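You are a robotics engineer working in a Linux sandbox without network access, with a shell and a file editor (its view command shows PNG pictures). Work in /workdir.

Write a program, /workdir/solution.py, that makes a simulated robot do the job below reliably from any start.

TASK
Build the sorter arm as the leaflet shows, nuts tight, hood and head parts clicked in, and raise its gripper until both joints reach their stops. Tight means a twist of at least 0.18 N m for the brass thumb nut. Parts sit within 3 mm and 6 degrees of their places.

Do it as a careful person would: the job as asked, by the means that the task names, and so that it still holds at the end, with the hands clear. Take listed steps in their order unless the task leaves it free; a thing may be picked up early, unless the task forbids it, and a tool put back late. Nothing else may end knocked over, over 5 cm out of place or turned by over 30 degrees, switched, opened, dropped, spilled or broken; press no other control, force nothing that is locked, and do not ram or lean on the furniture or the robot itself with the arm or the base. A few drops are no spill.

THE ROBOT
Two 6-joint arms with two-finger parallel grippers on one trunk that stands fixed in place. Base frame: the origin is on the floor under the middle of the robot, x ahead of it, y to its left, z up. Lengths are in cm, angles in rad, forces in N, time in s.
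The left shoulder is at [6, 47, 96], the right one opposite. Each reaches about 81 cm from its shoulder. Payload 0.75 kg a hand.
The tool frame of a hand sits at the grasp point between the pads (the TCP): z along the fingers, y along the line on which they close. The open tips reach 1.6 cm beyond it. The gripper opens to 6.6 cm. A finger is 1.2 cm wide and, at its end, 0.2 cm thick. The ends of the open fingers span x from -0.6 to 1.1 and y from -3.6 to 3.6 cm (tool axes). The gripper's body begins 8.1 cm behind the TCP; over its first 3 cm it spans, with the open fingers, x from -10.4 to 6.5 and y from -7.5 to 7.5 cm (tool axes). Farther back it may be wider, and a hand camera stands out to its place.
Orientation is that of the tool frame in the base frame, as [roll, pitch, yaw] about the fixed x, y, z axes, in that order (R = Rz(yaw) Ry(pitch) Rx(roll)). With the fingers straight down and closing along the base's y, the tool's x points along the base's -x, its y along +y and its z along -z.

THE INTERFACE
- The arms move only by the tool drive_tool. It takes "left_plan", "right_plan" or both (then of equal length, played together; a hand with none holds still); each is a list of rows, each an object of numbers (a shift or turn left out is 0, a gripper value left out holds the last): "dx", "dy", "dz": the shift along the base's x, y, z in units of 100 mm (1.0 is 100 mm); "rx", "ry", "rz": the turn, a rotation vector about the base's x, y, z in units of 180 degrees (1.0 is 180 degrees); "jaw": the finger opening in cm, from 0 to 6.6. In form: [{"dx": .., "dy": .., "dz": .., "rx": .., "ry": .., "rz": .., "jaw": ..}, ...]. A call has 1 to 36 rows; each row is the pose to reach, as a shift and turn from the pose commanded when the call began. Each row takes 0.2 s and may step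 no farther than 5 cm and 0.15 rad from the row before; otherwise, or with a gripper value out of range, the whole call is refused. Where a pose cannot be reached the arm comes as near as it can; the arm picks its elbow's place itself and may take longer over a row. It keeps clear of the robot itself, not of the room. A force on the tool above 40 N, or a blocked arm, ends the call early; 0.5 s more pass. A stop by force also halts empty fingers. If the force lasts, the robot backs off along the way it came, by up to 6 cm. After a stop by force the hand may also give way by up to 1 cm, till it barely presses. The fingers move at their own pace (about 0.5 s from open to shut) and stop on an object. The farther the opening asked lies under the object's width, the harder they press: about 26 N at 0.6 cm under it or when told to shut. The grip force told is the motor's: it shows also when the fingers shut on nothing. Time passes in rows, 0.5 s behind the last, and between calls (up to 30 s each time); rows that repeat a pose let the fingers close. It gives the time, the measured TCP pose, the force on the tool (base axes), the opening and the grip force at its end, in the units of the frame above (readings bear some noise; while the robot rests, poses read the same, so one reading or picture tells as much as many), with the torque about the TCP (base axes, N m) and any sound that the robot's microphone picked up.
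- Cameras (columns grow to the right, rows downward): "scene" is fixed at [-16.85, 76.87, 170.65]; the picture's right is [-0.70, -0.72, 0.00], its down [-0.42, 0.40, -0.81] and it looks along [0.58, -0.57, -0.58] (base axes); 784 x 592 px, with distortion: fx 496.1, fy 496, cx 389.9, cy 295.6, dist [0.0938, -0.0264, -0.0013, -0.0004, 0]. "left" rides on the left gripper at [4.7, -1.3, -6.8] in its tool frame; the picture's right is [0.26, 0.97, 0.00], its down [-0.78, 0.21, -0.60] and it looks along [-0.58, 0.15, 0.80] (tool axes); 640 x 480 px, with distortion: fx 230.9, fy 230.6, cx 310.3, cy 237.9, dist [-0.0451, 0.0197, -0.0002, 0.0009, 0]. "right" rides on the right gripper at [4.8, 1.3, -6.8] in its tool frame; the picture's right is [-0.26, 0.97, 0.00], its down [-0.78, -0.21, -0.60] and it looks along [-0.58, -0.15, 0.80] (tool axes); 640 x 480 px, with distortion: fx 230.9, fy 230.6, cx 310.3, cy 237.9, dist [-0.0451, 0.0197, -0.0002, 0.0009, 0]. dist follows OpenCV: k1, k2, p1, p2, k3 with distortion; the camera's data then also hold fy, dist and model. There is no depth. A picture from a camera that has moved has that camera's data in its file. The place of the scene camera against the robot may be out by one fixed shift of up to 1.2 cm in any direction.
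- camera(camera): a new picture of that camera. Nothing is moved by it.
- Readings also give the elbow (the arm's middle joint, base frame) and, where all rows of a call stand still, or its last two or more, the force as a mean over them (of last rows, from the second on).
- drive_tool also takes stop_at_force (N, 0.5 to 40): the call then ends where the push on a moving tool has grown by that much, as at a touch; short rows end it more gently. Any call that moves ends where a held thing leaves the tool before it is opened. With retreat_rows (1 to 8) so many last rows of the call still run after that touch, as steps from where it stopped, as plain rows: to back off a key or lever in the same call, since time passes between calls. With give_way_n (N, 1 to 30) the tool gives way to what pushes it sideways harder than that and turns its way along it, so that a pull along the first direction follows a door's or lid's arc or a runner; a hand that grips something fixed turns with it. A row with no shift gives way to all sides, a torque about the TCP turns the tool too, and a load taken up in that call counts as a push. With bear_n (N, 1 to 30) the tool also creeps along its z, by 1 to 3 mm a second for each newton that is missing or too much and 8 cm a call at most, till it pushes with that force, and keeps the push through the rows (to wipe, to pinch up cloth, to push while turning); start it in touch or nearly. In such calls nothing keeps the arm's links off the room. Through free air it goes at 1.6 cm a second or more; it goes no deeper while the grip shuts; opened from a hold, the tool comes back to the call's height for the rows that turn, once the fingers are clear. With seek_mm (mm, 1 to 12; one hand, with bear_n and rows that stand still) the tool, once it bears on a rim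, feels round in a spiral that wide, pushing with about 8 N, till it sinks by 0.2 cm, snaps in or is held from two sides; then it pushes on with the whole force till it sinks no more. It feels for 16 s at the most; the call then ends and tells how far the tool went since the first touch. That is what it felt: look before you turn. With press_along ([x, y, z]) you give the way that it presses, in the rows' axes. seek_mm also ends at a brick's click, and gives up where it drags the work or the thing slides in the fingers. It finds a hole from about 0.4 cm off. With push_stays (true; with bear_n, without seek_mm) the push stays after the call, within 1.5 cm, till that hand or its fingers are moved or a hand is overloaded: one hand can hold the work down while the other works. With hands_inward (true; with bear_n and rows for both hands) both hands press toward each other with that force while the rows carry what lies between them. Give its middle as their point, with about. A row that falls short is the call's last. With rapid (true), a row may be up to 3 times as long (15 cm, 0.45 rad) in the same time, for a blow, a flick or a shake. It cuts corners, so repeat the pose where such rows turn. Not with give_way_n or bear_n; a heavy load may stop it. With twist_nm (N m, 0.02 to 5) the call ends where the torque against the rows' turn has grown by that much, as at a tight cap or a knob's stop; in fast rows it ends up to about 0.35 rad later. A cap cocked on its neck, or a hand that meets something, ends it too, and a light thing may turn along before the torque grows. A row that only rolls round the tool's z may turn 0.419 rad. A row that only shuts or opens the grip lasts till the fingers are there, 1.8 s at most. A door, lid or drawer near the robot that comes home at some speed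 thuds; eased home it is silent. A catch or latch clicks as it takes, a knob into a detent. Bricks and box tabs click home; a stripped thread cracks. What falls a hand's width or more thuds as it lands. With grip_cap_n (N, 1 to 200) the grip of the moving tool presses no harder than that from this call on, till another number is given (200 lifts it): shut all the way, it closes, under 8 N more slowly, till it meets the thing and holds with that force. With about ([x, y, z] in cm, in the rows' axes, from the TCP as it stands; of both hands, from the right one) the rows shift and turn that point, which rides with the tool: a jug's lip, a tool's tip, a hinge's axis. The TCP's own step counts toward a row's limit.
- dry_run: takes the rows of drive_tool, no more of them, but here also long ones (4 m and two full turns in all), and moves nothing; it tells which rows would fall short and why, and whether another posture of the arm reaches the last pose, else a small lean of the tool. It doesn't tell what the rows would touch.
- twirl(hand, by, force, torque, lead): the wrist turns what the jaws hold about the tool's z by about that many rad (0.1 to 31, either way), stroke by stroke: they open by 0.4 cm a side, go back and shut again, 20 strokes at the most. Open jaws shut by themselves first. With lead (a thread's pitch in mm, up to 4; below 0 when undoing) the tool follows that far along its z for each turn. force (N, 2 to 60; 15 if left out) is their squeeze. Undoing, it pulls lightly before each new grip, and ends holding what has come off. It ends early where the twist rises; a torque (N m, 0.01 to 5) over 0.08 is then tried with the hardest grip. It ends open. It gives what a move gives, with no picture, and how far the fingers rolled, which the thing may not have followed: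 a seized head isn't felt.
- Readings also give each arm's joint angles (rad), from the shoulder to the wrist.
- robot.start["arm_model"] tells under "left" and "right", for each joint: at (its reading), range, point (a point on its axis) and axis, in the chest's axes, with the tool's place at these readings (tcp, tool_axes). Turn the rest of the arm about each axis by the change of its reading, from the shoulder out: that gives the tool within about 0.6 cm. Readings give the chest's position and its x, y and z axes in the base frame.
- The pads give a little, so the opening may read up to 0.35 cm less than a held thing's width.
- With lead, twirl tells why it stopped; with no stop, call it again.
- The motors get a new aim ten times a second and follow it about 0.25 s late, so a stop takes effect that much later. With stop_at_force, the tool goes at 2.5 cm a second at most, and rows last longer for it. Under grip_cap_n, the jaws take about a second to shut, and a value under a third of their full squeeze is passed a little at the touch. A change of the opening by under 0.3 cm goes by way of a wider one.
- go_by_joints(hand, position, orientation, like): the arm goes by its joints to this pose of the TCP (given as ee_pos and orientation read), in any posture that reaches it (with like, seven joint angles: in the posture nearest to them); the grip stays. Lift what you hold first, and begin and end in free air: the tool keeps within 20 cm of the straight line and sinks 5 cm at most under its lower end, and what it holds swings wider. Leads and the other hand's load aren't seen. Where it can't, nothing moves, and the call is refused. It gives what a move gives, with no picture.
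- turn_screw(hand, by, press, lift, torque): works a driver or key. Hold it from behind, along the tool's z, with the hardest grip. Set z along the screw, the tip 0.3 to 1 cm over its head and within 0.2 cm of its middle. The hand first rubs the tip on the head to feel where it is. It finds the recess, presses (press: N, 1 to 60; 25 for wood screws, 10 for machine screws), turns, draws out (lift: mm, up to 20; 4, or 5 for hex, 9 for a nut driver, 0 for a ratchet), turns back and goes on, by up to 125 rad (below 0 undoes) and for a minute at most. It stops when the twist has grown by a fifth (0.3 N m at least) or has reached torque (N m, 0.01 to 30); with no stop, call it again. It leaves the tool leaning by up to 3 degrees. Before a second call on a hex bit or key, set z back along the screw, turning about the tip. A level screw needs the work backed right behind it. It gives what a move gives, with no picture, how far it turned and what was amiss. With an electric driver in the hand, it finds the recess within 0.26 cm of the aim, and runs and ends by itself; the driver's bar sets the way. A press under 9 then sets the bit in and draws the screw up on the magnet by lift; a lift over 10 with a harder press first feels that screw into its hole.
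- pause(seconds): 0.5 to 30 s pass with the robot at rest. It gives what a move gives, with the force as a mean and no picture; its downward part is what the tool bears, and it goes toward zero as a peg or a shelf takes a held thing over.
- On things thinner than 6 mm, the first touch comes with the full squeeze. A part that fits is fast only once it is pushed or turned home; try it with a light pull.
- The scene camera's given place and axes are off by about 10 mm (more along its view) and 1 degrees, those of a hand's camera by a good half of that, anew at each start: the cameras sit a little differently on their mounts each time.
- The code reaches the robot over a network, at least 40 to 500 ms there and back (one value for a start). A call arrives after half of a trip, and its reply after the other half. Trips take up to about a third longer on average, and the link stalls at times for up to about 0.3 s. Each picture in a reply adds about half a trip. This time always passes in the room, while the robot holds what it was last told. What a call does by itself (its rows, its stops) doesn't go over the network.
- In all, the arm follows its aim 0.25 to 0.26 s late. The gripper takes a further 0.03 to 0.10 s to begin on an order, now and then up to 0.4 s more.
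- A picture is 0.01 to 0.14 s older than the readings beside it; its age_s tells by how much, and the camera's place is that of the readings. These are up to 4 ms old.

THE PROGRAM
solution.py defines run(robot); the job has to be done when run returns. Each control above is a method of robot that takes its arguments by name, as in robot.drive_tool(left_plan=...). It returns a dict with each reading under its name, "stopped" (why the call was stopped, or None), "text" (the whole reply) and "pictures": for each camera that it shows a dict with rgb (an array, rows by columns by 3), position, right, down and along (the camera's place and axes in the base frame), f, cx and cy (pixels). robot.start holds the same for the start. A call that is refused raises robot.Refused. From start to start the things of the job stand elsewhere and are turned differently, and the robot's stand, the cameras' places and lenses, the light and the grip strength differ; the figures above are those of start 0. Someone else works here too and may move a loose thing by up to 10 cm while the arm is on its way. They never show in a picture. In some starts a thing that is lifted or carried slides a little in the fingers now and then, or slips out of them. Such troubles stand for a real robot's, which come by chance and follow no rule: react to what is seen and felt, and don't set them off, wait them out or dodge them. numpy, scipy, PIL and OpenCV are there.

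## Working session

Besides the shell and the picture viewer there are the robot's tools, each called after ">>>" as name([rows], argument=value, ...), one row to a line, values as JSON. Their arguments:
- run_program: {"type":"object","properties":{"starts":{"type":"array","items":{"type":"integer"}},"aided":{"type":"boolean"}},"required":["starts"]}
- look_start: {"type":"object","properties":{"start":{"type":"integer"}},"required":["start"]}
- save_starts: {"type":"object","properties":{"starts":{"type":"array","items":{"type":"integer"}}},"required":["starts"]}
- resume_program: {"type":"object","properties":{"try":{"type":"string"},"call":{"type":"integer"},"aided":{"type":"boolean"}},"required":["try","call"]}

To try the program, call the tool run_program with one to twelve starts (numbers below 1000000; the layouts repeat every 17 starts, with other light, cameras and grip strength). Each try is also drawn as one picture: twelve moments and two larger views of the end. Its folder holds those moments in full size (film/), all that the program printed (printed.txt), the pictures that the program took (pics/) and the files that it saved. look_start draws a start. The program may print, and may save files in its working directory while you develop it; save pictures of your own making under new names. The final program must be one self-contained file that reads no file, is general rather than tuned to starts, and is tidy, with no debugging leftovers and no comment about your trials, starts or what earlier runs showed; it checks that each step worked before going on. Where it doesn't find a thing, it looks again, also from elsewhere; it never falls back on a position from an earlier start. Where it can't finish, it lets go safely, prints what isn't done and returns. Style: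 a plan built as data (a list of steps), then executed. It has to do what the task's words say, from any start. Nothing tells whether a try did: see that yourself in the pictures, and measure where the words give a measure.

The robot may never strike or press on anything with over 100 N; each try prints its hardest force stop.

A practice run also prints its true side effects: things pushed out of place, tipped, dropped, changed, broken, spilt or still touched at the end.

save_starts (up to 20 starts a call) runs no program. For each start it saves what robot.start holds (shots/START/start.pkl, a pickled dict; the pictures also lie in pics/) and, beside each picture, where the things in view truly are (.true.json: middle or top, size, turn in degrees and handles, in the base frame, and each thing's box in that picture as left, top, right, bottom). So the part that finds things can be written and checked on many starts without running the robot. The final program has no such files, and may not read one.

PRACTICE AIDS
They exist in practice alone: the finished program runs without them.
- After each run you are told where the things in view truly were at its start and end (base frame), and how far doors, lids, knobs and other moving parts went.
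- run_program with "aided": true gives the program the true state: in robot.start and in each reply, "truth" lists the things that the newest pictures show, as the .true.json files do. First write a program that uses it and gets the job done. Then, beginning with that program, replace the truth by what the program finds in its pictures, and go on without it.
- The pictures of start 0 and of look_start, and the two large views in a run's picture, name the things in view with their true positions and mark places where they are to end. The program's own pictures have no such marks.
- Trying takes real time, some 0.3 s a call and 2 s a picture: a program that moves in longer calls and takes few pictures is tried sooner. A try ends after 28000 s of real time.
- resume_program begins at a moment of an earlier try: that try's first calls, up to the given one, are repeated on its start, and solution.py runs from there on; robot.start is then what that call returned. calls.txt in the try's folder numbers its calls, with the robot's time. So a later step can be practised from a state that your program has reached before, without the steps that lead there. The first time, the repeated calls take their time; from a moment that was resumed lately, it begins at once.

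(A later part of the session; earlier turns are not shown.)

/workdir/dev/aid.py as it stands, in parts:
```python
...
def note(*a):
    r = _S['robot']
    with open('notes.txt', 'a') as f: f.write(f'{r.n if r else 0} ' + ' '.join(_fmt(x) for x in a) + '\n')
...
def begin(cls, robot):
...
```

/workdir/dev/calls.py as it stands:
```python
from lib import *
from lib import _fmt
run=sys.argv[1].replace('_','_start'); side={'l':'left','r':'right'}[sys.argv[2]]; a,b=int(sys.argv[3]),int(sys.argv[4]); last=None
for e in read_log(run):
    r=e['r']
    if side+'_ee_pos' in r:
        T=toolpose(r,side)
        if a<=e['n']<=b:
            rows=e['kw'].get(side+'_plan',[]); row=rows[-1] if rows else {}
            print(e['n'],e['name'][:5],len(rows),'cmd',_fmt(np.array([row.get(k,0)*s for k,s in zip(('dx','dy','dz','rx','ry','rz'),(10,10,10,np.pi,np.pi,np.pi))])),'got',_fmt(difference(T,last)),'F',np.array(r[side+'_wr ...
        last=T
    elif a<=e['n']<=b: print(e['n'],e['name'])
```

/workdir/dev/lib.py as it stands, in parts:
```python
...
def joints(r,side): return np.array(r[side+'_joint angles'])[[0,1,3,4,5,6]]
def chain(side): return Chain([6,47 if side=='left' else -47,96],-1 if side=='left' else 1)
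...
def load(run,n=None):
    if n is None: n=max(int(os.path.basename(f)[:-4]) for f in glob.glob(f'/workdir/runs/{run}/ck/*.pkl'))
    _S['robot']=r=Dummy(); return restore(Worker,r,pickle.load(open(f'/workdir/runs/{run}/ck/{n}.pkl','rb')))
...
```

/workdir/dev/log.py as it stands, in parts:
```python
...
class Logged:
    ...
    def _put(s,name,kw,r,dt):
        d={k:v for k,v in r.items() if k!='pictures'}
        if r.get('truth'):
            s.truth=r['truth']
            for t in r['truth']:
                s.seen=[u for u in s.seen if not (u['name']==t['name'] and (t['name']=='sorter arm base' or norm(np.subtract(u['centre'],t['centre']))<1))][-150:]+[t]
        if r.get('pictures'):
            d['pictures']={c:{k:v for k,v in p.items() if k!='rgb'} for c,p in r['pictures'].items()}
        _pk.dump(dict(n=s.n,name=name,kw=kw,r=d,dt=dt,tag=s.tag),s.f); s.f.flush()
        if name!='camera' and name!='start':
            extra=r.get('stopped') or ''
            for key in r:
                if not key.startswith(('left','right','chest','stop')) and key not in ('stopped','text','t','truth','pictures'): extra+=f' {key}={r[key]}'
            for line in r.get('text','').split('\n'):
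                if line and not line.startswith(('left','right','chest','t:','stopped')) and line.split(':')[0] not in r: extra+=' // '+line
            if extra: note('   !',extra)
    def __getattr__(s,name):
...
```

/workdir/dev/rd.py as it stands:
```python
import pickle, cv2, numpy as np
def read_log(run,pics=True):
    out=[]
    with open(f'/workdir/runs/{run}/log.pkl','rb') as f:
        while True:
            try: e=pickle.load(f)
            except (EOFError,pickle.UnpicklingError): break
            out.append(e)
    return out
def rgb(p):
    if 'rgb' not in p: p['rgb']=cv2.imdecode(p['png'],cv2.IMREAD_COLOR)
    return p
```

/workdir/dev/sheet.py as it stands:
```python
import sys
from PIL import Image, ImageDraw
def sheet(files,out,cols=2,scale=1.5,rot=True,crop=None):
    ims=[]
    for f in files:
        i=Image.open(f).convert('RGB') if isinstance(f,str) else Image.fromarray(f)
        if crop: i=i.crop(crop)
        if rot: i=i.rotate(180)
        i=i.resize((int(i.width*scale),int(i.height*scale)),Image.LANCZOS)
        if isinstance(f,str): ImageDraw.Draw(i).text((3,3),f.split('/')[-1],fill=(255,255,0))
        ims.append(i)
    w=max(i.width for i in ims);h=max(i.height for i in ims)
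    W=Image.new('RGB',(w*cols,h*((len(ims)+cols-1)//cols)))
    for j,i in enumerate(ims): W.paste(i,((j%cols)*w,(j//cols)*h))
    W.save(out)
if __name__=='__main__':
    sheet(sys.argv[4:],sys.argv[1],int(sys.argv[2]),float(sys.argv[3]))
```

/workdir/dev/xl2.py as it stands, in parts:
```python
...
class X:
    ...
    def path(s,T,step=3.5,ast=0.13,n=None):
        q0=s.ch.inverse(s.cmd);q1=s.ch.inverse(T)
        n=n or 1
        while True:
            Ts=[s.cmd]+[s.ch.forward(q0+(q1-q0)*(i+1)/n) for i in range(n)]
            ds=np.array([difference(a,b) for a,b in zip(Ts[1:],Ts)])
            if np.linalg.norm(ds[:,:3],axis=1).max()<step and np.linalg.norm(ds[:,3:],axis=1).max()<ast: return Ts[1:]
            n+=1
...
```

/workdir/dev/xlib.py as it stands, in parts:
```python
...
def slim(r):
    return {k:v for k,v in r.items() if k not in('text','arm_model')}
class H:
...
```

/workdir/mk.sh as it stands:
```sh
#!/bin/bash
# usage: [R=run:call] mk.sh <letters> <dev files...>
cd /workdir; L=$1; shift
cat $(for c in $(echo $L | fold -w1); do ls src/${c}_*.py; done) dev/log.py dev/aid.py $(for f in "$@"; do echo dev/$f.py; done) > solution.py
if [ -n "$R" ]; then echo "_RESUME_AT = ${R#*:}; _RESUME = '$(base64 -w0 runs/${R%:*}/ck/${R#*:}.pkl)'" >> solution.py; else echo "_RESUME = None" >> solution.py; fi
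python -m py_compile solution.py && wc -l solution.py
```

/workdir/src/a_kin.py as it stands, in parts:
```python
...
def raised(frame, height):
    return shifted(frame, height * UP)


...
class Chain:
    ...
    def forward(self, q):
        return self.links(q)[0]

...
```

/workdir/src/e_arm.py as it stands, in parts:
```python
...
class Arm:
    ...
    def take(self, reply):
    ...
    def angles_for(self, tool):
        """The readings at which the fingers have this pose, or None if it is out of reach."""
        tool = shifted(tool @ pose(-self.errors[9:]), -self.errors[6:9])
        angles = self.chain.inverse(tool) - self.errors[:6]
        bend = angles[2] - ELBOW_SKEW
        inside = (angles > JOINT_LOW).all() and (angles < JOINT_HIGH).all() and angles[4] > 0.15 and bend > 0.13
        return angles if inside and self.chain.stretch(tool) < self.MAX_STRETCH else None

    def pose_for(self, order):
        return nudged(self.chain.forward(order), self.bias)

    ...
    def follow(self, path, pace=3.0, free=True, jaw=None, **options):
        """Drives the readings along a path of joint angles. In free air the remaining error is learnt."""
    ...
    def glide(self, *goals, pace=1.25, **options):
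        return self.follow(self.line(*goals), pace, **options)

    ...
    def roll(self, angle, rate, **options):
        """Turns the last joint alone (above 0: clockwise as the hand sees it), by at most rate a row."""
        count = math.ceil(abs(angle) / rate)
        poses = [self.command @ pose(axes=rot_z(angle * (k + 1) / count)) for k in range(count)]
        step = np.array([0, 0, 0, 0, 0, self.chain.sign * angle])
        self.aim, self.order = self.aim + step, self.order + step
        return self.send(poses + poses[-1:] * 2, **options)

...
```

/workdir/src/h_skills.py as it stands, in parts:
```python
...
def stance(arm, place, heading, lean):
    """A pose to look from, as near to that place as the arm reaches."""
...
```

```bash
cd /workdir; head -30 runs/015_start16/notes.txt | cut -c1-420; sed -n '/MARK 5 step/,$p' runs/015_start16/notes.txt | cut -c1-170 | head -120
```

```text
4 MARK 1 step
5    !  every row is in reach=
7    !  every row is in reach=
9    !  every row is in reach=
11    !  every row is in reach=
13    !  every row is in reach=
14 MARK 2 step
30 stock 13 wrist camera
30 MARK 3 step
30 strap left -0/3 0.26 
39  at [0.5 1.3 0.1|0.2 -0.2 0.1]
40  gap -0.08
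42  held 0.89 [0.2 0.1 0.3|-0.2 0.1 -0.2] -0.08
42 MARK 3 held
45   see 0.88 0.93 [-1.3 -0.0 21.0|1.3 1.5 -0.3] T[-0.5 -0.2 20.5|t2 0.0] F1
47   see 0.88 0.92 [-0.2 0.7 20.3|-0.1 0.5 0.3] T[0.5 0.8 19.5|t1 0.0] F1
52   touch 0.84 0.83 [0.9 0.8 0.6|0.1 -0.3 0.2] T[0.5 0.8 -0.5|t1 0.0] F14
52 MARK 3 in
55  done 0.96 [0.7 0.4 0.5|-0.0 -0.2 0.4] T[0.5 -0.2 -0.5|t0 0.0]
55 MARK 4 step
55 strap left -0/3 0.26 
61  at [-2.1 0.1 0.2|0.1 -0.2 -0.1]
64  at [-0.9 1.0 0.4|-0.1 -0.2 0.4]
65  gap -0.08
67  held 0.88 [0.4 0.0 0.6|-0.4 -0.0 -0.3] -0.08
67 MARK 4 held
69   see 0.82 0.85 [-0.4 -0.8 27.3|1.3 0.8 -0.2] T[-0.5 -0.8 26.5|t2 0.0] F2
73   see 0.83 0.75 [-2.8 -0.6 19.7|-0.8 1.0 -0.1] T[-3.5 -0.8 19.5|t1 0.0] F1
77   see 0.87 0.79 [0.1 -1.1 16.6|-0.2 0.4 0.2] T[-0.5 -0.8 16.5|t1 0.0] F0
82   touch 0.76 0.80 [0.5 0.6 0.2|0.1 -0.6 0.3] T[0.5 1.2 -0.5|t1 0.0] F11
85 MARK 5 step
85 thumb nut left -0/0 0.02 
93  at [-0.2 -1.0 -13.1|0.1 -0.2 -0.0]
95  at [0.9 -0.9 -10.9|0.1 0.2 0.0]
99  at [-0.4 0.2 -0.6|-0.1 0.1 -0.3]
100  gap -0.11
102  held 0.74 [-1.3 0.3 1.5|-0.7 1.1 0.0] -0.11
102 MARK 5 held
104   see 0.90 0.67 [-0.6 -0.3 18.5|-0.8 4.3 -0.3] T[1.0 -0.2 19.5|t3 2.0] F0
108   see 0.91 0.65 [0.5 1.0 13.2|-0.1 1.1 0.3] T[1.0 0.8 14.5|t2 3.0] F-0
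111   touch 0.88 0.57 [3.0 -0.2 5.5|0.1 1.5 0.2] T[3.0 -0.2 6.5|t1 2.0] F10
111 MARK 5 on
111 joints [np.float64(0.61), np.float64(0.45), np.float64(1.55), np.float64(0.04), np.float64(1.12), np.float64(2.25)]
111 start q6 2.247 lag 0.009 tw 0.035 gap 2.42 [-0.60 -0.10 10.00] [3.98 0.39 13.37] 32.70
113 roll0 q6 -2.216 lag -0.016 tw 0.017 gap 2.44 [-5.90 1.40 1.80] [3.18 -8.75 6.27] 11.20
115 back q6 2.187 lag -0.013 tw -0.043 gap 3.26 [-11.20 -1.80 0.20] [22.27 -25.19 2.89] 0.00
116  nut 0.84 None [2.3 -1.7 5.2|-0.0 1.3 0.4] T[-61.0 -3.2 -104.5|t0 1.0]
117 moved q6 2.194 lag -0.003 tw -0.024 gap 3.16 [-15.00 0.00 -0.10] [22.26 -26.20 3.09] 0.10
118 shut q6 2.183 lag -0.015 tw -0.117 gap 0.30 [-15.80 2.50 1.40] [19.50 -22.34 3.90] 9.00
119    ! stopped in row 4 (left hand): the held thing left the tool; the commanded pose is now the measured one
119 roll1 q6 1.493 lag 0.000 tw 0.057 gap 0.02 [-1.00 0.10 -0.60] [0.73 2.28 4.01] 0.00
121 back q6 2.217 lag 0.017 tw -0.067 gap 3.34 [-5.70 0.50 1.30] [9.06 -8.94 3.48] 0.10
122  nut 0.79 None [8.4 -15.9 4.6|-0.4 1.3 1.4] T[-61.3 -28.1 -104.5|t0 -5.0]
123 moved q6 2.204 lag 0.024 tw -0.028 gap 3.22 [-16.50 6.10 3.50] [12.88 -21.04 3.16] 0.00
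124 shut q6 2.196 lag 0.016 tw -0.021 gap 0.00 [-2.50 1.90 0.10] [0.13 -1.90 5.19] 13.40
125 roll2 q6 -2.178 lag 0.022 tw 0.031 gap 0.00 [-1.70 0.90 0.90] [-0.31 -0.19 6.25] 13.20
127 back q6 2.201 lag 0.001 tw -0.128 gap 3.33 [-5.40 -2.90 -0.10] [18.51 -15.77 0.66] 0.00
128  nut 0.76 None [14.3 -22.0 5.0|-0.5 1.4 1.0] T[-63.9 -41.4 -104.5|t0 -3.0]
129 moved q6 2.190 lag -0.007 tw 0.025 gap 3.39 [-1.70 1.80 1.30] [-2.44 10.74 9.54] 0.10
130 shut q6 2.198 lag 0.001 tw -0.005 gap 0.00 [-1.10 -0.70 0.10] [-12.27 18.09 9.63] 19.20
131 roll3 q6 -2.200 lag 0.000 tw 0.047 gap 0.00 [-3.40 1.70 0.10] [-11.09 18.61 10.12] 19.90
133 back q6 2.203 lag 0.003 tw -0.012 gap 3.40 [-0.30 -0.40 -0.70] [-12.57 17.34 2.10] 0.10
134  nut None None [14.3 -22.0 5.0|-0.5 1.4 1.0] T[-61.6 -56.1 -104.5|t0 -1.0]
135 moved q6 2.209 lag 0.009 tw -0.039 gap 3.43 [6.30 -3.60 -2.30] [-9.76 9.17 0.50] 1.30
136 shut q6 2.206 lag 0.006 tw -0.010 gap 0.06 [2.60 1.00 -1.00] [-16.04 10.25 1.06] 1.70
137 roll4 q6 -2.191 lag 0.009 tw 0.010 gap 0.05 [0.30 0.50 0.50] [-8.81 9.85 9.58] 0.00
139 back q6 2.180 lag -0.020 tw -0.214 gap 3.50 [6.30 -10.00 -3.90] [7.40 1.77 4.41] 2.90
140  nut None None [14.3 -22.0 5.0|-0.5 1.4 1.0] T[-60.6 -56.0 -104.5|t0 -1.0]
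141 moved q6 2.189 lag -0.011 tw -0.158 gap 3.54 [8.70 -8.80 -5.70] [6.80 -0.62 5.66] 3.40
142 shut q6 2.200 lag 0.000 tw 0.020 gap 0.07 [2.30 -2.60 -1.20] [0.10 -1.14 8.23] 0.00
143 roll5 q6 -2.198 lag 0.002 tw 0.016 gap 0.07 [1.00 0.40 0.30] [-0.32 1.72 16.18] 0.10
145 back q6 2.195 lag -0.005 tw -0.054 gap 3.33 [1.00 -3.10 -2.30] [5.80 -5.85 7.88] 0.10
146  nut None None [14.3 -22.0 5.0|-0.5 1.4 1.0] T[-60.8 -55.0 -104.5|t0 -1.0]
147 moved q6 2.213 lag 0.013 tw 0.018 gap 3.32 [-0.10 -2.40 -2.40] [1.98 -6.16 8.94] 0.10
148 shut q6 2.209 lag 0.009 tw 0.044 gap 0.02 [2.60 -2.30 -1.40] [-6.55 -0.95 10.22] 0.00
149 roll6 q6 -2.188 lag 0.012 tw 0.013 gap 0.02 [-0.30 1.20 1.10] [-6.88 3.50 20.11] 0.10
151 back q6 2.209 lag 0.009 tw 0.007 gap 3.42 [0.20 -0.30 -1.90] [-8.65 -1.07 10.37] 0.00
152  nut None None [14.3 -22.0 5.0|-0.5 1.4 1.0] T[-60.8 -55.0 -104.5|t0 -1.0]
153 moved q6 2.206 lag 0.006 tw 0.014 gap 3.42 [1.40 -0.80 0.40] [-7.89 4.22 13.39] 0.10
154 shut q6 2.199 lag -0.001 tw 0.008 gap 0.01 [-0.90 0.80 -1.20] [-8.61 4.83 13.99] 14.60
155 roll7 q6 -2.202 lag -0.002 tw 0.021 gap 0.01 [-2.20 0.30 -0.10] [-8.02 8.27 20.07] 15.30
157 back q6 2.196 lag -0.004 tw 0.036 gap 3.39 [-0.60 1.10 -1.30] [-10.94 5.13 11.11] 0.10
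158  nut None None [14.3 -22.0 5.0|-0.5 1.4 1.0] T[-60.8 -55.0 -104.5|t0 -1.0]
159 moved q6 2.197 lag -0.003 tw -0.009 gap 3.39 [1.50 -0.90 -0.30] [-3.02 1.98 11.75] 0.10
160 shut q6 2.193 lag -0.007 tw -0.001 gap 0.02 [-0.60 0.50 -0.50] [-1.48 1.46 11.93] 19.50
161 roll8 q6 -2.207 lag -0.007 tw -0.020 gap 0.02 [-2.00 1.60 0.40] [-0.47 4.54 17.05] 19.60
163 back q6 2.188 lag -0.012 tw -0.006 gap 3.40 [3.00 -1.80 -1.50] [-2.28 2.48 7.31] 0.00
164  nut None None [14.3 -22.0 5.0|-0.5 1.4 1.0] T[-60.8 -55.0 -104.5|t0 -1.0]
165 moved q6 2.196 lag -0.004 tw -0.017 gap 3.40 [0.80 -0.50 -1.10] [0.42 0.81 7.33] 1.00
166 shut q6 2.199 lag -0.001 tw -0.019 gap 0.03 [1.30 -1.20 -0.70] [1.27 2.03 9.60] 0.10
167 roll9 q6 -2.207 lag -0.007 tw 0.076 gap 0.03 [-3.40 2.10 -0.10] [1.71 3.39 14.54] 0.10
169 back q6 2.200 lag -0.000 tw 0.016 gap 3.45 [1.70 -1.30 -1.20] [0.46 0.73 5.74] 0.40
170  nut None None [14.3 -22.0 5.0|-0.5 1.4 1.0] T[-60.8 -55.0 -104.5|t0 -1.0]
171 moved q6 2.201 lag 0.001 tw 0.007 gap 3.43 [2.50 -0.60 -1.70] [0.27 0.63 6.13] 0.60
172 shut q6 2.205 lag 0.005 tw 0.018 gap 0.00 [2.90 -1.00 -1.50] [1.65 -0.14 7.06] 19.50
173 roll10 q6 -2.198 lag 0.002 tw 0.010 gap 0.00 [-2.40 1.60 -0.40] [1.25 1.95 14.95] 19.60
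175 back q6 2.197 lag -0.003 tw 0.020 gap 3.39 [0.90 -0.30 0.40] [-1.30 -1.15 5.95] 0.00
176  nut None None [14.3 -22.0 5.0|-0.5 1.4 1.0] T[-59.7 -50.4 -104.5|t0 -2.0]
177 moved q6 2.198 lag -0.002 tw -0.030 gap 3.39 [2.00 -1.40 -1.00] [-1.08 -1.00 6.46] 0.10
178 shut q6 2.201 lag 0.001 tw -0.023 gap 0.00 [1.60 -1.10 -0.20] [-0.30 0.39 10.00] 0.20
179 roll11 q6 -2.202 lag -0.002 tw -0.007 gap 0.00 [-1.50 1.70 0.40] [0.83 1.84 17.33] 0.50
181 back q6 2.198 lag -0.002 tw -0.003 gap 3.42 [-0.10 -1.20 -1.60] [-1.15 -1.27 7.17] 0.10
182  nut None None [14.3 -22.0 5.0|-0.5 1.4 1.0] T[-59.8 -49.4 -104.5|t0 -2.0]
183 moved q6 2.196 lag -0.004 tw 0.006 gap 3.42 [-0.10 0.90 -1.30] [-1.33 -1.46 7.76] 0.00
184 shut q6 2.201 lag 0.001 tw -0.008 gap 0.00 [3.90 -2.00 0.10] [0.34 -0.16 10.34] 8.00
185 roll12 q6 -2.204 lag -0.004 tw -0.024 gap 0.00 [1.20 -0.60 1.10] [1.60 4.12 17.96] 7.80
187 back q6 2.200 lag -0.000 tw 0.014 gap 3.39 [1.50 -1.10 -2.30] [0.19 0.28 9.41] 0.00
188  nut None None [14.3 -22.0 5.0|-0.5 1.4 1.0] T[-59.8 -49.4 -104.5|t0 -2.0]
189 shut q6 2.204 lag 0.004 tw 0.000 gap 0.00 [2.30 -1.30 -1.70] [0.11 0.85 10.40] 19.00
190 roll13 q6 -2.198 lag 0.002 tw 0.025 gap 0.00 [-0.70 0.50 0.30] [1.97 2.41 18.71] 18.90
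192 back q6 2.195 lag -0.005 tw -0.035 gap 3.39 [1.20 -0.80 -1.60] [-0.32 0.42 9.19] 0.10
193  nut None None [14.3 -22.0 5.0|-0.5 1.4 1.0] T[-59.8 -49.4 -104.5|t0 -2.0]
194 shut q6 2.204 lag 0.004 tw 0.023 gap 0.02 [2.60 -3.00 -1.10] [-0.19 1.05 10.60] 18.20
195 roll14 q6 -2.192 lag 0.008 tw -0.012 gap 0.02 [-2.80 2.20 -0.20] [2.08 2.33 18.81] 17.80
197 back q6 2.192 lag -0.008 tw -0.014 gap 3.40 [1.60 -1.20 -1.00] [-0.84 1.23 9.40] 0.00
198  nut None None [14.3 -22.0 5.0|-0.5 1.4 1.0] T[-59.8 -49.4 -104.5|t0 -2.0]
199 moved q6 2.193 lag -0.007 tw 0.017 gap 3.40 [0.60 -0.40 -1.80] [-1.13 0.61 9.88] 0.00
200 shut q6 2.201 lag 0.001 tw 0.021 gap 0.00 [1.00 -0.30 -0.30] [-0.47 1.39 11.93] 19.20
201 roll15 q6 -2.193 lag 0.007 tw 0.030 gap 0.00 [-3.30 1.40 -0.40] [2.78 3.44 19.58] 19.40
203 back q6 2.202 lag 0.002 tw 0.043 gap 3.42 [2.30 -2.20 -1.30] [0.51 0.07 9.38] 0.00
204  nut None None [14.3 -22.0 5.0|-0.5 1.4 1.0] T[-59.8 -49.4 -104.5|t0 -2.0]
205 shut q6 2.209 lag 0.009 tw -0.002 gap 0.01 [1.10 -1.10 -1.20] [0.54 0.48 10.69] 15.30
205 MARK 5 down
206 step q6 2.185 lag 0.015 tw -0.012 gap 0.01 [0.40 -1.00 -1.90] [0.82 0.31 10.98] 15.70
207 step q6 2.148 lag 0.008 tw -0.030 gap 0.01 [2.50 -2.20 0.10] [1.71 -0.02 11.36] 15.10
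208 step q6 2.119 lag 0.009 tw 0.020 gap 0.01 [1.60 -1.90 -0.50] [1.47 0.09 11.57] 15.00
209 step q6 2.092 lag 0.012 tw 0.009 gap 0.01 [0.70 -0.40 -0.90] [1.32 0.31 11.76] 15.40
210 step q6 2.056 lag 0.006 tw 0.013 gap 0.01 [2.40 -1.30 -1.00] [2.11 -0.03 11.96] 14.70
211 step q6 2.033 lag 0.013 tw 0.029 gap 0.01 [1.60 -0.50 -0.60] [1.88 0.19 12.15] 14.70
212 step q6 1.996 lag 0.006 tw 0.002 gap 0.01 [2.50 -1.40 0.20] [2.14 0.13 12.34] 14.80
213 step q6 1.970 lag 0.010 tw -0.010 gap 0.01 [1.10 -1.30 -0.60] [1.90 0.35 12.46] 14.90
214 step q6 1.938 lag 0.008 tw 0.013 gap 0.01 [1.10 -0.70 -0.30] [1.64 0.67 12.64] 14.90
215 step q6 1.908 lag 0.008 tw 0.004 gap 0.01 [2.90 -1.70 0.10] [1.92 0.93 12.76] 15.10
216 step q6 1.875 lag 0.005 tw 0.021 gap 0.01 [2.80 -2.30 -0.70] [2.70 0.79 12.85] 15.00
217 step q6 1.845 lag 0.005 tw 0.023 gap 0.01 [2.50 -1.70 -0.20] [2.35 0.91 12.96] 14.80
218 step q6 1.821 lag 0.011 tw 0.022 gap 0.01 [2.10 -2.30 0.40] [2.12 1.02 12.97] 14.50
219 step q6 1.781 lag 0.001 tw 0.033 gap 0.01 [3.20 -1.50 -0.20] [1.14 0.11 11.71] 15.10
220 step q6 1.751 lag 0.001 tw 0.004 gap 0.01 [2.50 -0.60 0.10] [0.91 0.20 11.52] 14.70
221 step q6 1.726 lag 0.006 tw -0.018 gap 0.01 [1.40 -0.70 -0.60] [0.67 0.43 11.71] 14.90
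222 step q6 1.695 lag 0.005 tw 0.018 gap 0.01 [1.70 0.10 -0.80] [0.53 0.78 11.92] 14.80
223 step q6 1.659 lag -0.001 tw 0.017 gap 0.01 [-0.60 0.10 -1.40] [0.22 -0.03 12.21] 14.90
224 step q6 1.625 lag -0.005 tw -0.031 gap 0.01 [-1.10 -0.40 -0.60] [0.60 0.03 12.49] 14.60
225 step q6 1.599 lag -0.001 tw 0.012 gap 0.01 [-0.10 -0.20 -0.60] [0.36 0.47 12.68] 14.50
227  nut None None [14.3 -22.0 5.0|-0.5 1.4 1.0] T[-59.8 -49.4 -104.5|t0 -2.0]
229 MARK 6 step
229 thumb nut left -0/0 0.05 
236  at [-2.0 -0.3 -0.4|0.2 0.0 -0.4]
237  gap -0.09
239  held 0.71 [0.1 0.2 0.3|-0.4 -0.5 0.1] -0.05
239 MARK 6 held
```

```bash
cd /workdir/dev; python calls.py 015_16 l 85 100; python - <<'E'
from lib import *
for e in read_log('015_start16'):
    r=e['r']
    if 110<=e['n']<=120 or 176<=e['n']<=186:
        if 'left_ee_pos' in r: print(e['n'],len(e['kw']['left_plan']),r['t'],r['left_ee_pos'],r['left_orientation'],r['left_joint angles'],r['left_wrist_force'],r['left_finger_gap'], {k:round(v,3) for k,v in e['kw']['left_plan'][-1].items()})
    if e['n'] in (5,6): print(r['text'])
E
```

```text
85 camera
86 drive 23 cmd [-93.9 295.1 -96.9|1.9 -3.1 -99.9] got [-90.3 291.9 -80.0|-0.7 -2.5 -99.9] F [0.6 0.  2.1] g 3.86  
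87 camera
88 drive 4 cmd [3.2 -1.4 -25.2|1.3 -0.1 0.1] got [4.1 -1.6 -26.1|1.1 0.2 0.4] F [0.5 0.7 2.2] g 3.86  
89 camera
90 drive 5 cmd [-0.2 -0.4 -2.3|0.3 -0.2 -0.2] got [0.8 -1.2 -1.1|0.3 -0.7 -0.4] F [0.6 0.9 1.4] g 3.86  
91 drive 5 cmd [-0.8 0.2 -0.5|0.1 0.1 0.0] got [-1.0 -0.5 -1.2|0.0 0.0 0.2] F [0.2 0.4 1.2] g 3.86  
92 drive 3 cmd [-0.2 0.4 -14.7|0.1 0.1 -0.1] got [-0.3 -0.2 -1.8|0.1 0.1 -0.1] F [-0.4 -0.2  2.2] g 3.86  
93 camera
94 drive 2 cmd [0.3 -0.2 -0.1|0.0 -0.0 0.3] got [-1.4 0.4 -1.9|0.0 0.4 -0.0] F [ 0.  -0.1  2.1] g 3.86  
95 camera
96 drive 6 cmd [-0.4 0.1 15.0|-0.0 -0.0 0.0] got [2.1 0.1 16.0|-0.0 -0.2 -0.1] F [ 0.5 -1.1  1.9] g 3.86  
97 drive 5 cmd [-0.9 0.5 -10.2|0.0 0.0 0.0] got [-1.3 0.8 -9.8|0.1 -0.2 0.3] F [0.5 0.3 1.6] g 3.86  
98 drive 3 cmd [0.1 -0.1 -15.9|-0.0 0.1 -0.1] got [0.2 -0.1 -15.8|0.0 0.3 -0.0] F [ 0.1 -0.6  2. ] g 3.86  
99 camera
100 drive 3 cmd [0.0 0.0 0.0|0.0 0.0 0.0] got [-0.4 0.4 -0.3|0.0 0.1 0.0] F [-1.   0.1  1.4] g 2.43  
every row is in reach
left hand would fall short: row 8 (row 8: the arm is stretched; short by 0.3 cm and 4.328 rad; another posture of the arm reaches the last pose)
110 2 179.6 [43.43, 19.96, 87.82] [3.136, -0.038, -1.49] [0.611, 0.454, 0.0, 1.548, 0.037, 1.119, 2.246] [-0.6, -0.1, 10.0] 2.42 {'dx': 0.0, 'dy': -0.0, 'dz': -0.04, 'rx': 0.0, 'ry': -0.0, 'rz': 0.0}
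112 3 181.2 [43.43, 19.89, 87.65] [3.138, -0.04, -1.498] [0.613, 0.456, 0.0, 1.552, 0.038, 1.11, 2.239] [1.5, -1.9, 5.8] 2.45 {'dx': 0.0, 'dy': 0.0, 'dz': 0.0, 'rx': 0.0, 'ry': 0.0, 'rz': 0.0, 'jaw': 0.0}
113 14 184.7 [42.77, 20.14, 87.13] [3.122, 0.061, 0.349] [0.606, 0.469, 0.0, 1.55, 0.066, 1.143, -2.215] [-5.9, 1.4, 1.8] 2.44 {'dx': 0.0, 'dy': 0.0, 'dz': 0.0, 'rx': 0.006, 'ry': 0.034, 'rz': 0.586}
114 3 186.6 [43.15, 20.37, 87.14] [3.121, 0.056, 0.346] [0.597, 0.471, 0.0, 1.546, 0.063, 1.14, -2.225] [-1.9, 2.2, 0.4] 3.37 {'dx': 0.0, 'dy': 0.0, 'dz': 0.0, 'rx': 0.0, 'ry': 0.0, 'rz': 0.0, 'jaw': 3.4}
115 13 189.9 [40.93, 18.16, 86.8] [3.102, -0.037, -1.594] [0.667, 0.461, 0.0, 1.576, 0.059, 1.117, 2.187] [-11.2, -1.8, 0.2] 3.26 {'dx': 0.0, 'dy': 0.0, 'dz': 0.0, 'rx': -0.006, 'ry': -0.034, 'rz': -0.598}
117 2 191.6 [41.01, 18.11, 86.84] [3.098, -0.033, -1.588] [0.667, 0.466, 0.0, 1.567, 0.059, 1.124, 2.194] [-15.0, 0.0, -0.1] 3.16 {'dx': 0.045, 'dy': -0.016, 'dz': 0.026, 'rx': -0.002, 'ry': -0.003, 'rz': 0.0}
118 3 198.3 [41.39, 18.38, 86.92] [3.1, -0.032, -1.592] [0.658, 0.468, 0.0, 1.56, 0.056, 1.129, 2.182] [-15.8, 2.5, 1.4] 0.3 {'dx': 0.0, 'dy': 0.0, 'dz': 0.0, 'rx': 0.0, 'ry': 0.0, 'rz': 0.0, 'jaw': 0.0}
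119 13 199.6 [43.72, 20.3, 86.9] [-3.117, -0.04, -2.226] [0.599, 0.468, 0.0, 1.562, 0.047, 1.091, 1.494] [-1.0, 0.1, -0.6] 0.02 {'dx': 0.0, 'dy': 0.0, 'dz': 0.0, 'rx': -0.0, 'ry': 0.039, 'rz': 0.599}
120 3 201.1 [42.97, 19.62, 86.87] [-3.128, -0.042, -2.236] [0.62, 0.468, 0.0, 1.562, 0.047, 1.101, 1.503] [-5.2, 1.7, -0.6] 3.37 {'dx': 0.0, 'dy': 0.0, 'dz': 0.0, 'rx': 0.0, 'ry': 0.0, 'rz': 0.0, 'jaw': 3.4}
177 2 323.6 [46.06, 20.21, 87.31] [3.128, -0.044, -1.496] [0.571, 0.527, 0.0, 1.442, 0.047, 1.157, 2.197] [2.0, -1.4, -1.0] 3.39 {'dx': -0.005, 'dy': 0.003, 'dz': 0.02, 'rx': -0.0, 'ry': 0.0, 'rz': 0.0}
178 3 327.1 [46.17, 20.14, 87.67] [3.134, -0.045, -1.496] [0.572, 0.522, 0.0, 1.438, 0.045, 1.159, 2.199] [1.6, -1.1, -0.2] 0.0 {'dx': 0.0, 'dy': 0.0, 'dz': 0.0, 'rx': 0.0, 'ry': 0.0, 'rz': 0.0, 'jaw': 0.0}
179 13 330.3 [46.12, 20.21, 88.43] [3.115, 0.042, 0.389] [0.569, 0.525, 0.0, 1.407, 0.052, 1.211, -2.203] [-1.5, 1.7, 0.4] 0.0 {'dx': 0.0, 'dy': 0.0, 'dz': 0.0, 'rx': 0.0, 'ry': 0.042, 'rz': 0.598}
180 3 331.8 [46.12, 20.19, 88.43] [3.115, 0.04, 0.389] [0.569, 0.525, 0.0, 1.407, 0.051, 1.211, -2.201] [-3.6, 1.7, -0.6] 3.42 {'dx': 0.0, 'dy': 0.0, 'dz': 0.0, 'rx': 0.0, 'ry': 0.0, 'rz': 0.0, 'jaw': 3.4}
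181 13 335.1 [46.03, 20.22, 87.38] [3.129, -0.045, -1.496] [0.571, 0.524, 0.0, 1.447, 0.049, 1.154, 2.196] [-0.1, -1.2, -1.6] 3.42 {'dx': 0.0, 'dy': 0.0, 'dz': 0.0, 'rx': -0.0, 'ry': -0.042, 'rz': -0.598}
183 2 337.0 [46.01, 20.24, 87.44] [3.128, -0.045, -1.497] [0.571, 0.524, 0.0, 1.445, 0.049, 1.157, 2.196] [-0.1, 0.9, -1.3] 3.42 {'dx': 0.005, 'dy': -0.007, 'dz': 0.017, 'rx': -0.0, 'ry': -0.001, 'rz': 0.0}
184 3 340.1 [46.11, 20.08, 87.7] [3.136, -0.047, -1.497] [0.574, 0.52, 0.0, 1.44, 0.045, 1.157, 2.199] [3.9, -2.0, 0.1] 0.0 {'dx': 0.0, 'dy': 0.0, 'dz': 0.0, 'rx': 0.0, 'ry': 0.0, 'rz': 0.0, 'jaw': 0.0}
185 13 343.5 [46.33, 20.13, 88.49] [3.107, 0.035, 0.388] [0.567, 0.525, 0.0, 1.405, 0.052, 1.204, -2.206] [1.2, -0.6, 1.1] 0.0 {'dx': 0.0, 'dy': 0.0, 'dz': 0.0, 'rx': -0.001, 'ry': 0.042, 'rz': 0.598}
186 3 345.0 [46.22, 20.21, 88.47] [3.114, 0.038, 0.387] [0.567, 0.525, 0.0, 1.403, 0.051, 1.211, -2.206] [-0.8, -0.2, 0.4] 3.39 {'dx': 0.0, 'dy': 0.0, 'dz': 0.0, 'rx': 0.0, 'ry': 0.0, 'rz': 0.0, 'jaw': 3.4}
```

View /workdir/runs/015_start16/film.png

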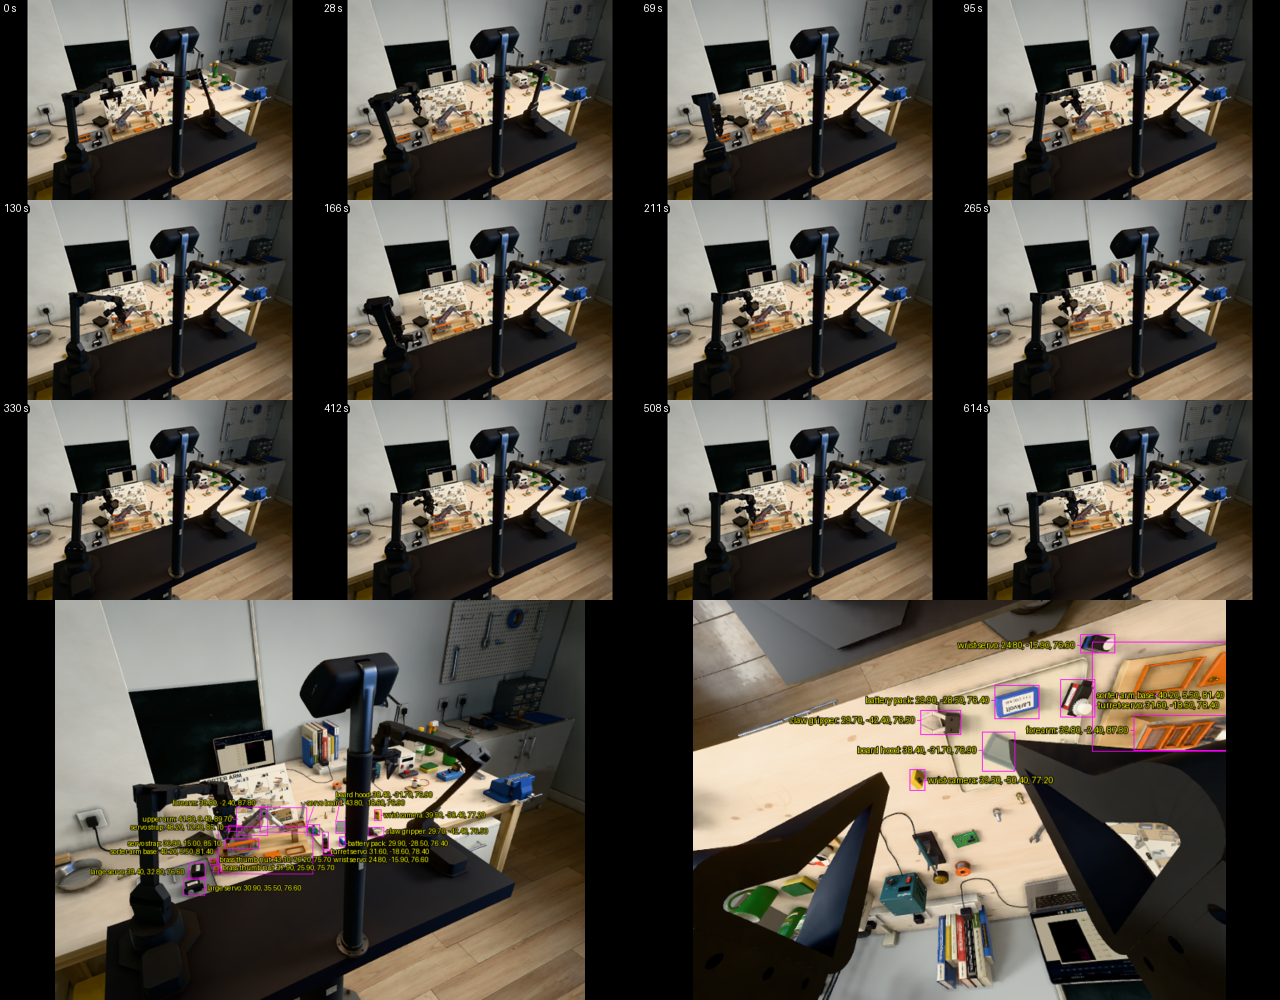

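```bash
cd /workdir/dev; python - <<'E'
from lib import *
L=read_log('015_start16')
print(L[0]['r']['left_ee_pos'],L[0]['r']['left_orientation'],L[0]['r']['right_ee_pos'],L[0]['r']['right_orientation'])
for e in L:
    r=e['r']
    if 84<=e['n']<=98:
        if 'left_ee_pos' in r: print(e['n'],r['t'],r['left_ee_pos'],r['left_joint angles'],r['left_wrist_force'], [round(w['dz']*100,1) for w in e['kw']['left_plan'][-6:]])
    if e['n']==92: print(r['text'][:1500])
    if e['n'] in (8,10,12,14): print(r['text'])
import glob
for f in sorted(glob.glob('/workdir/shots/*/start.pkl'))[:8]:
    r=pickle.load(open(f,'rb')); print(r['left_ee_pos'],r['left_orientation'],r['right_ee_pos'],r['right_orientation'])
E
```

```text
[37.04, 19.26, 100.24] [3.131, -0.011, 3.138] [33.87, -9.68, 103.0] [-3.129, -0.011, -3.138]
left hand would fall short: row 8, 9 (row 8: joint 6 at its end (1 is at the shoulder); short by 0.1 cm and 0.384 rad; another posture of the arm reaches the last pose)
left hand would fall short: row 8, 9 (row 8: joint 6 at its end (1 is at the shoulder); short by 0.2 cm and 0.419 rad; another posture of the arm reaches the last pose)
left hand would fall short: row 8, 9 (row 8: joint 6 at its end (1 is at the shoulder); short by 0.2 cm and 0.436 rad; another posture of the arm reaches the last pose)
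left hand would fall short: row 8, 9 (row 8: joint 6 at its end (1 is at the shoulder); short by 0.1 cm and 0.436 rad; another posture of the arm reaches the last pose)
84 141.9 [31.93, 15.33, 89.03] [0.869, 0.276, 0.0, 1.789, 0.038, 1.044, 2.492] [0.7, -1.0, -2.0] [11.8, 23.7, 33.8, 43.8, 43.8]
86 148.5 [22.9, 44.52, 81.03] [0.112, -0.134, 0.0, 2.724, 0.052, 0.579, -0.037] [0.6, 0.0, 2.1] [-10.7, -16.7, -44.5, -71.5, -96.9, -96.9]
88 150.4 [23.31, 44.36, 78.42] [0.14, 0.01, 0.0, 2.724, 0.023, 0.44, 0.024] [0.5, 0.7, 2.2] [-9.4, -18.3, -25.2, -25.2]
90 152.6 [23.39, 44.24, 78.31] [0.155, 0.014, 0.0, 2.728, 0.007, 0.422, 0.047] [0.6, 0.9, 1.4] [5.9, 11.7, 4.6, -2.3, -2.3]
91 154.2 [23.29, 44.19, 78.19] [0.159, 0.017, 0.0, 2.731, 0.005, 0.415, 0.056] [0.2, 0.4, 1.2] [6.5, 13.6, 6.5, -0.5, -0.5]
92 155.1 [23.26, 44.17, 78.01] [0.159, 0.028, 0.0, 2.733, 0.005, 0.403, 0.054] [-0.4, -0.2, 2.2] [-7.3, -14.7, -14.7]
t: 155.1
left_ee_pos: [23.26, 44.17, 78.01]
left_orientation: [3.142, -0.023, 3.042]
left_wrist_force: [-0.4, -0.2, 2.2]
left_torque: [0.05, 0.07, -0.01]
left_finger_gap: 3.86
left_gripper_force: 0.0
left_joint angles: [0.159, 0.028, 0.0, 2.733, 0.005, 0.403, 0.054]
left_elbow: [12.87, 45.72, 125.82]
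left hand out of reach, approached as far as the arm can: row 1 (row 1: the arm would meet the robot's body; short by 0.5 cm and 0.0 rad)
right_ee_pos: [25.1, -39.6, 106.08]
right_orientation: [3.069, -0.025, -3.117]
right_wrist_force: [0.7, 0.0, 0.0]
right_torque: [-0.02, 0.0, 0.03]
right_finger_gap: 6.59
right_gripper_force: 0.0
right_joint angles: [0.293, -0.511, 0.0, 2.053, 0.079, 1.606, 0.271]
right_elbow: [-3.21, -49.78, 124.91]
left joints allow a turn about the tool's z of: [0.873, -0.873]
chest position: [0.0, -0.01, 96.0]
chest axes: [[1.0, 0.0, 0.0], [0.0, 1.0, 0.0], [0.0, 0.0, 1.0]]
94 156.7 [23.12, 44.21, 77.82] [0.159, 0.038, 0.0, 2.733, 0.005, 0.401, 0.054] [0.0, -0.1, 2.1] [-0.1, -0.1]
96 159.0 [23.33, 44.22, 79.42] [0.157, -0.042, 0.0, 2.721, 0.002, 0.489, 0.052] [0.5, -1.1, 1.9] [10.9, 20.6, 29.0, 21.9, 15.0, 15.0]
97 160.7 [23.2, 44.3, 78.44] [0.155, 0.002, 0.0, 2.733, 0.0, 0.429, 0.061] [0.5, 0.3, 1.6] [-3.2, 3.9, -3.2, -10.2, -10.2]
98 161.9 [23.22, 44.29, 76.86] [0.155, 0.091, 0.0, 2.733, 0.0, 0.346, 0.061] [0.1, -0.6, 2.0] [-8.6, -15.9, -15.9]
[30.97, 17.01, 108.53] [3.129, -0.011, 3.138] [32.2, -14.36, 100.35] [-3.135, -0.01, -3.136]
[31.54, 15.96, 105.85] [3.128, -0.011, 3.14] [34.26, -7.96, 101.38] [-3.128, -0.01, -3.137]
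[34.71, 23.26, 102.82] [3.133, -0.009, 3.138] [33.8, -9.86, 97.63] [-3.13, -0.009, -3.138]
[30.14, 18.55, 110.46] [3.131, -0.009, 3.139] [26.39, -11.7, 106.63] [-3.129, -0.007, -3.138]
[33.84, 9.76, 97.62] [3.128, -0.011, 3.138] [33.78, -24.59, 109.76] [-3.133, -0.007, -3.14]
[32.85, 25.85, 107.64] [3.135, -0.009, 3.14] [33.8, -9.48, 97.61] [-3.131, -0.01, -3.136]
[42.4, 30.54, 104.06] [3.136, -0.014, 3.14] [34.59, -6.36, 97.58] [-3.127, -0.009, -3.136]
[26.1, 12.46, 107.05] [3.129, -0.007, 3.14] [32.46, -13.9, 106.09] [-3.133, -0.009, -3.137]
```

```bash
cd /workdir/dev; python - <<'E'
from lib import *
import re,collections
for d in sorted(glob.glob('/workdir/runs/01[0-9]_*')):
    run=os.path.basename(d)
    try: L=read_log(run)
    except Exception as e: continue
    for e in L:
        r=e['r']
        for l in r.get('text','').split('\n'):
            if re.match(r'(left|right) ',l) and 'allow a turn' not in l and e['name']!='dry_run':
                s=l.split()[0]; print(run,e['n'],len(e['kw'].get(s+'_plan',[])),l[5:].replace('hand out of reach, approached as far as the arm can','')[:170],joints(r,s),r[s+'_ee_pos'])
L=read_log('015_start16')
print(L[0]['r']['arm_model']['left'])
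for e in L[100:130]:
    r=e['r']
    print([l for l in r.get('text','').split('\n') if 'allow' in l], r.get('left_joint angles'))
E
```

```text
015_start16 92 3 : row 1 (row 1: the arm would meet the robot's body; short by 0.5 cm and 0.0 rad) [0.16 0.03 2.73 0.01 0.4  0.05] [23.26, 44.17, 78.01]
{'at': [0.72937, 0.2138, 0.0, 1.48528, -0.00017, 1.45857, 0.72571], 'range': [[-3.05433, 3.05433], [-1.81514, 1.22173], [0.0, 0.0], [0.03491, 3.10669], [-3.05433, 3.05433], [-1.8326, 2.19911], [-3.05433, 3.05433]], 'point': [[6.0, 47.0, -4.8], [6.0, 47.0, 0.0], [6.0, 47.0, 0.0], [15.08, 38.88, 28.05], [29.87, 25.66, 25.49], [37.27, 19.05, 24.22], [37.14, 19.17, 13.74]], 'axis': [[0.0, 0.0, -1.0], [0.6664, 0.7456, 0.0], [0.0, 0.0, 0.0], [0.6664, 0.7456, 0.0], [-0.7395, 0.6609, 0.128], [0.6664, 0.7456, 0.0002], [0.0119, -0.0108, 0.9999]], 'slides': [False, False, False, False, False, False, False], 'tcp': [37.04, 19.27, 4.24], 'tool_axes': [[-0.9999, 0.0028, 0.0111], [0.0029, 0.9999, 0.0108], [-0.0111, 0.0108, -0.9999]]}
["left joints allow a turn about the tool's z of: [0.873, -0.873]"] [0.154, 0.093, 0.0, 2.735, 0.0, 0.346, 0.059]
["left joints allow a turn about the tool's z of: [1.571, -2.443]"] [0.152, -0.119, 0.0, 2.716, -0.002, 0.578, 0.054]
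[] None
["left joints allow a turn about the tool's z of: [5.236, -0.698]"] [0.637, 0.48, 0.0, 1.457, -0.037, 1.257, 2.288]
[] None
["left joints allow a turn about the tool's z of: [5.236, -0.698]"] [0.613, 0.445, 0.0, 1.531, 0.016, 1.161, 2.255]
["left joints allow a turn about the tool's z of: [5.236, -0.698]"] [0.613, 0.454, 0.0, 1.517, 0.019, 1.171, 2.255]
["left joints allow a turn about the tool's z of: [5.236, -0.698]"] [0.613, 0.452, 0.0, 1.52, 0.019, 1.164, 2.255]
[] None
["left joints allow a turn about the tool's z of: [5.236, -0.698]"] [0.613, 0.454, 0.0, 1.545, 0.033, 1.127, 2.246]
["left joints allow a turn about the tool's z of: [5.236, -0.698]"] [0.611, 0.454, 0.0, 1.548, 0.037, 1.119, 2.246]
[] None
["left joints allow a turn about the tool's z of: [5.236, -0.698]"] [0.613, 0.456, 0.0, 1.552, 0.038, 1.11, 2.239]
["left joints allow a turn about the tool's z of: [0.698, -5.236]"] [0.606, 0.469, 0.0, 1.55, 0.066, 1.143, -2.215]
["left joints allow a turn about the tool's z of: [0.698, -5.236]"] [0.597, 0.471, 0.0, 1.546, 0.063, 1.14, -2.225]
["left joints allow a turn about the tool's z of: [5.236, -0.873]"] [0.667, 0.461, 0.0, 1.576, 0.059, 1.117, 2.187]
[] None
["left joints allow a turn about the tool's z of: [5.236, -0.873]"] [0.667, 0.466, 0.0, 1.567, 0.059, 1.124, 2.194]
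["left joints allow a turn about the tool's z of: [5.236, -0.873]"] [0.658, 0.468, 0.0, 1.56, 0.056, 1.129, 2.182]
["left joints allow a turn about the tool's z of: [4.538, -1.571]"] [0.599, 0.468, 0.0, 1.562, 0.047, 1.091, 1.494]
["left joints allow a turn about the tool's z of: [4.538, -1.571]"] [0.62, 0.468, 0.0, 1.562, 0.047, 1.101, 1.503]
["left joints allow a turn about the tool's z of: [5.236, -0.698]"] [0.63, 0.468, 0.0, 1.562, 0.04, 1.103, 2.217]
[] None
["left joints allow a turn about the tool's z of: [5.236, -0.873]"] [0.627, 0.501, 0.0, 1.503, 0.04, 1.162, 2.203]
["left joints allow a turn about the tool's z of: [5.236, -0.873]"] [0.586, 0.503, 0.0, 1.491, 0.031, 1.141, 2.196]
["left joints allow a turn about the tool's z of: [0.873, -5.236]"] [0.579, 0.524, 0.0, 1.45, 0.033, 1.192, -2.18]
["left joints allow a turn about the tool's z of: [0.873, -5.236]"] [0.56, 0.524, 0.0, 1.45, 0.021, 1.21, -2.187]
["left joints allow a turn about the tool's z of: [5.236, -0.698]"] [0.627, 0.515, 0.0, 1.489, 0.051, 1.145, 2.199]
[] None
["left joints allow a turn about the tool's z of: [5.236, -0.873]"] [0.557, 0.538, 0.0, 1.414, 0.047, 1.154, 2.189]
```

```bash
cd /workdir; python - <<'E'
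from dev.ed import sub, between
sub('dev/log.py',"""            if extra: note""","""                if 'out of reach' in line: extra+=' // '+line
            if extra: note""")
E
cat > dev/e8.py <<'E'


def run(robot):
    b = begin(Worker, robot); robot = b.robot
    arm = b.arms[0]
    def say(tag): note(tag, arm.reply['t'], arm.reading[:3, 3], (arm.angles * 1000).round().astype(int).tolist(), arm.twist)
    def anchor():
        goal = arm.command
        r = robot.go_by_joints(hand=arm.side, position=goal[:3, 3].tolist(), orientation=Rotation.from_matrix(goal[:3, :3]).as_euler('xyz').tolist(), like=arm.reply['left_joint angles'])
        arm.take(r); say('anchored'); note(r['text'][-300:].replace('\n', ' / '))
    def rolls():
        for k in range(2):
            arm.roll(2.2 - arm.chain.sign * arm.aim[5], 0.4); say('fwd')
            arm.roll(-2.2 - arm.chain.sign * arm.aim[5], 0.4); say('back')
    say('start')
    arm.command = arm.pose_for(arm.order) if 0 else arm.chain.forward(arm.order); arm.bias[:] = 0
    anchor()
    for place in ((40, 30, 108), (58, 22, 100)):
        arm.follow([arm.angles_for(stance(arm, np.add(place, (0, 0, 3)), 0, 0))]); arm.glide(stance(arm, place, 0, 0)); say('there'); note(arm.bias)
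        rolls()
        note([l for l in arm.reply['text'].split('\n') if 'allow' in l])
        arm.roll(2, 0.4)
        s = arm.glide(raised(arm.tool, 3), stop_at_force=0.5); say(f'stop {s}')
        arm.glide(raised(arm.tool, -2)); say('down'); note(arm.bias)
        rolls()
E
./mk.sh abcdefgh e8; sed -n '/MARK 4 step/,$p' runs/015_start5/notes.txt; cd dev; python show.py 400 015_5:-1:full -1:w -2:full
```

```text
1706 solution.py
55 MARK 4 step
55 strap left -0/3 0.27 
56    !  head pan, tilt=[-0.122, 1.005]
57 TROUBLE it is not where it was
```

>>> run_program(starts=[16])

```text
start 16: the program ran to its end; ended at 68 s after 27 calls; force stops 0; side effects: none; picture: runs/016_start16/film.png
truly, at the start (base frame, cm): sorter arm base middle [36.5, 6.1, 81.4], turned -90.0 degrees; large servo middle [39.4, 32.8, 76.6], turned -12.0 degrees; servo strap middle [39.1, 44.5, 76.5], turned -90.0 degrees; large servo middle [30.9, 35.5, 76.6], turned 90.0 degrees; servo strap middle [44.1, 44.5, 76.5], turned -90.0 degrees; turret servo middle [31.6, -18.6, 78.4], turned -113.0 degrees; servo board middle [43.8, -18.6, 76.9], turned 0.0 degrees; battery pack middle [29.9, -28.5, 76.4], turned -90.0 degrees; brass thumb nut middle [30.0, 56.2, 75.7], turned 150.0 degrees; brass thumb nut middle [23.5, 44.2, 75.7], turned 134.0 degrees; board hood middle [38.4, -31.7, 76.9], turned 52.0 degrees; wrist servo middle [24.8, -15.9, 76.6], turned -25.0 degrees; wrist camera middle [39.5, -50.4, 77.2], turned 111.0 degrees; claw gripper middle [29.7, -42.4, 76.5], turned -108.0 degrees; upper arm middle [37.5, 10.2, 89.7], turned to -0.0 degrees (shut 0.0, open 30.0); forearm middle [37.5, -1.8, 87.8], turned to -0.0 degrees (shut 0.0, open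 25.0)
truly, at the end (base frame, cm): sorter arm base middle [36.5, 6.1, 81.4], turned -90.0 degrees; large servo middle [39.4, 32.8, 76.6], turned -12.0 degrees; servo strap middle [39.1, 44.5, 76.5], turned -90.0 degrees; large servo middle [30.9, 35.5, 76.6], turned 90.0 degrees; servo strap middle [44.1, 44.5, 76.5], turned -90.0 degrees; turret servo middle [31.6, -18.6, 78.4], turned -113.0 degrees; servo board middle [43.8, -18.6, 76.9], turned 0.0 degrees; battery pack middle [29.9, -28.5, 76.4], turned -90.0 degrees; brass thumb nut middle [30.0, 56.2, 75.7], turned 150.0 degrees; brass thumb nut middle [23.5, 44.2, 75.7], turned 134.0 degrees; board hood middle [38.4, -31.7, 76.9], turned 52.0 degrees; wrist servo middle [24.8, -15.9, 76.6], turned -25.0 degrees; wrist camera middle [39.5, -50.4, 77.2], turned 111.0 degrees; claw gripper middle [29.7, -42.4, 76.5], turned -108.0 degrees; forearm middle [37.5, -1.8, 87.8], turned to -0.0 degrees (shut 0.0, open 25.0); vented controller lid middle [55.9, 27.8, 78.4], turned -61.0 degrees
truly, parts that move: upper arm turns from 0 (shut) to 30 (open) degrees: -0 at the start, -0 to -0 on the way, -0 at the end; forearm turns from 0 (shut) to 25 (open) degrees: -0 at the start, -0 to -0 on the way, -0 at the end
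```

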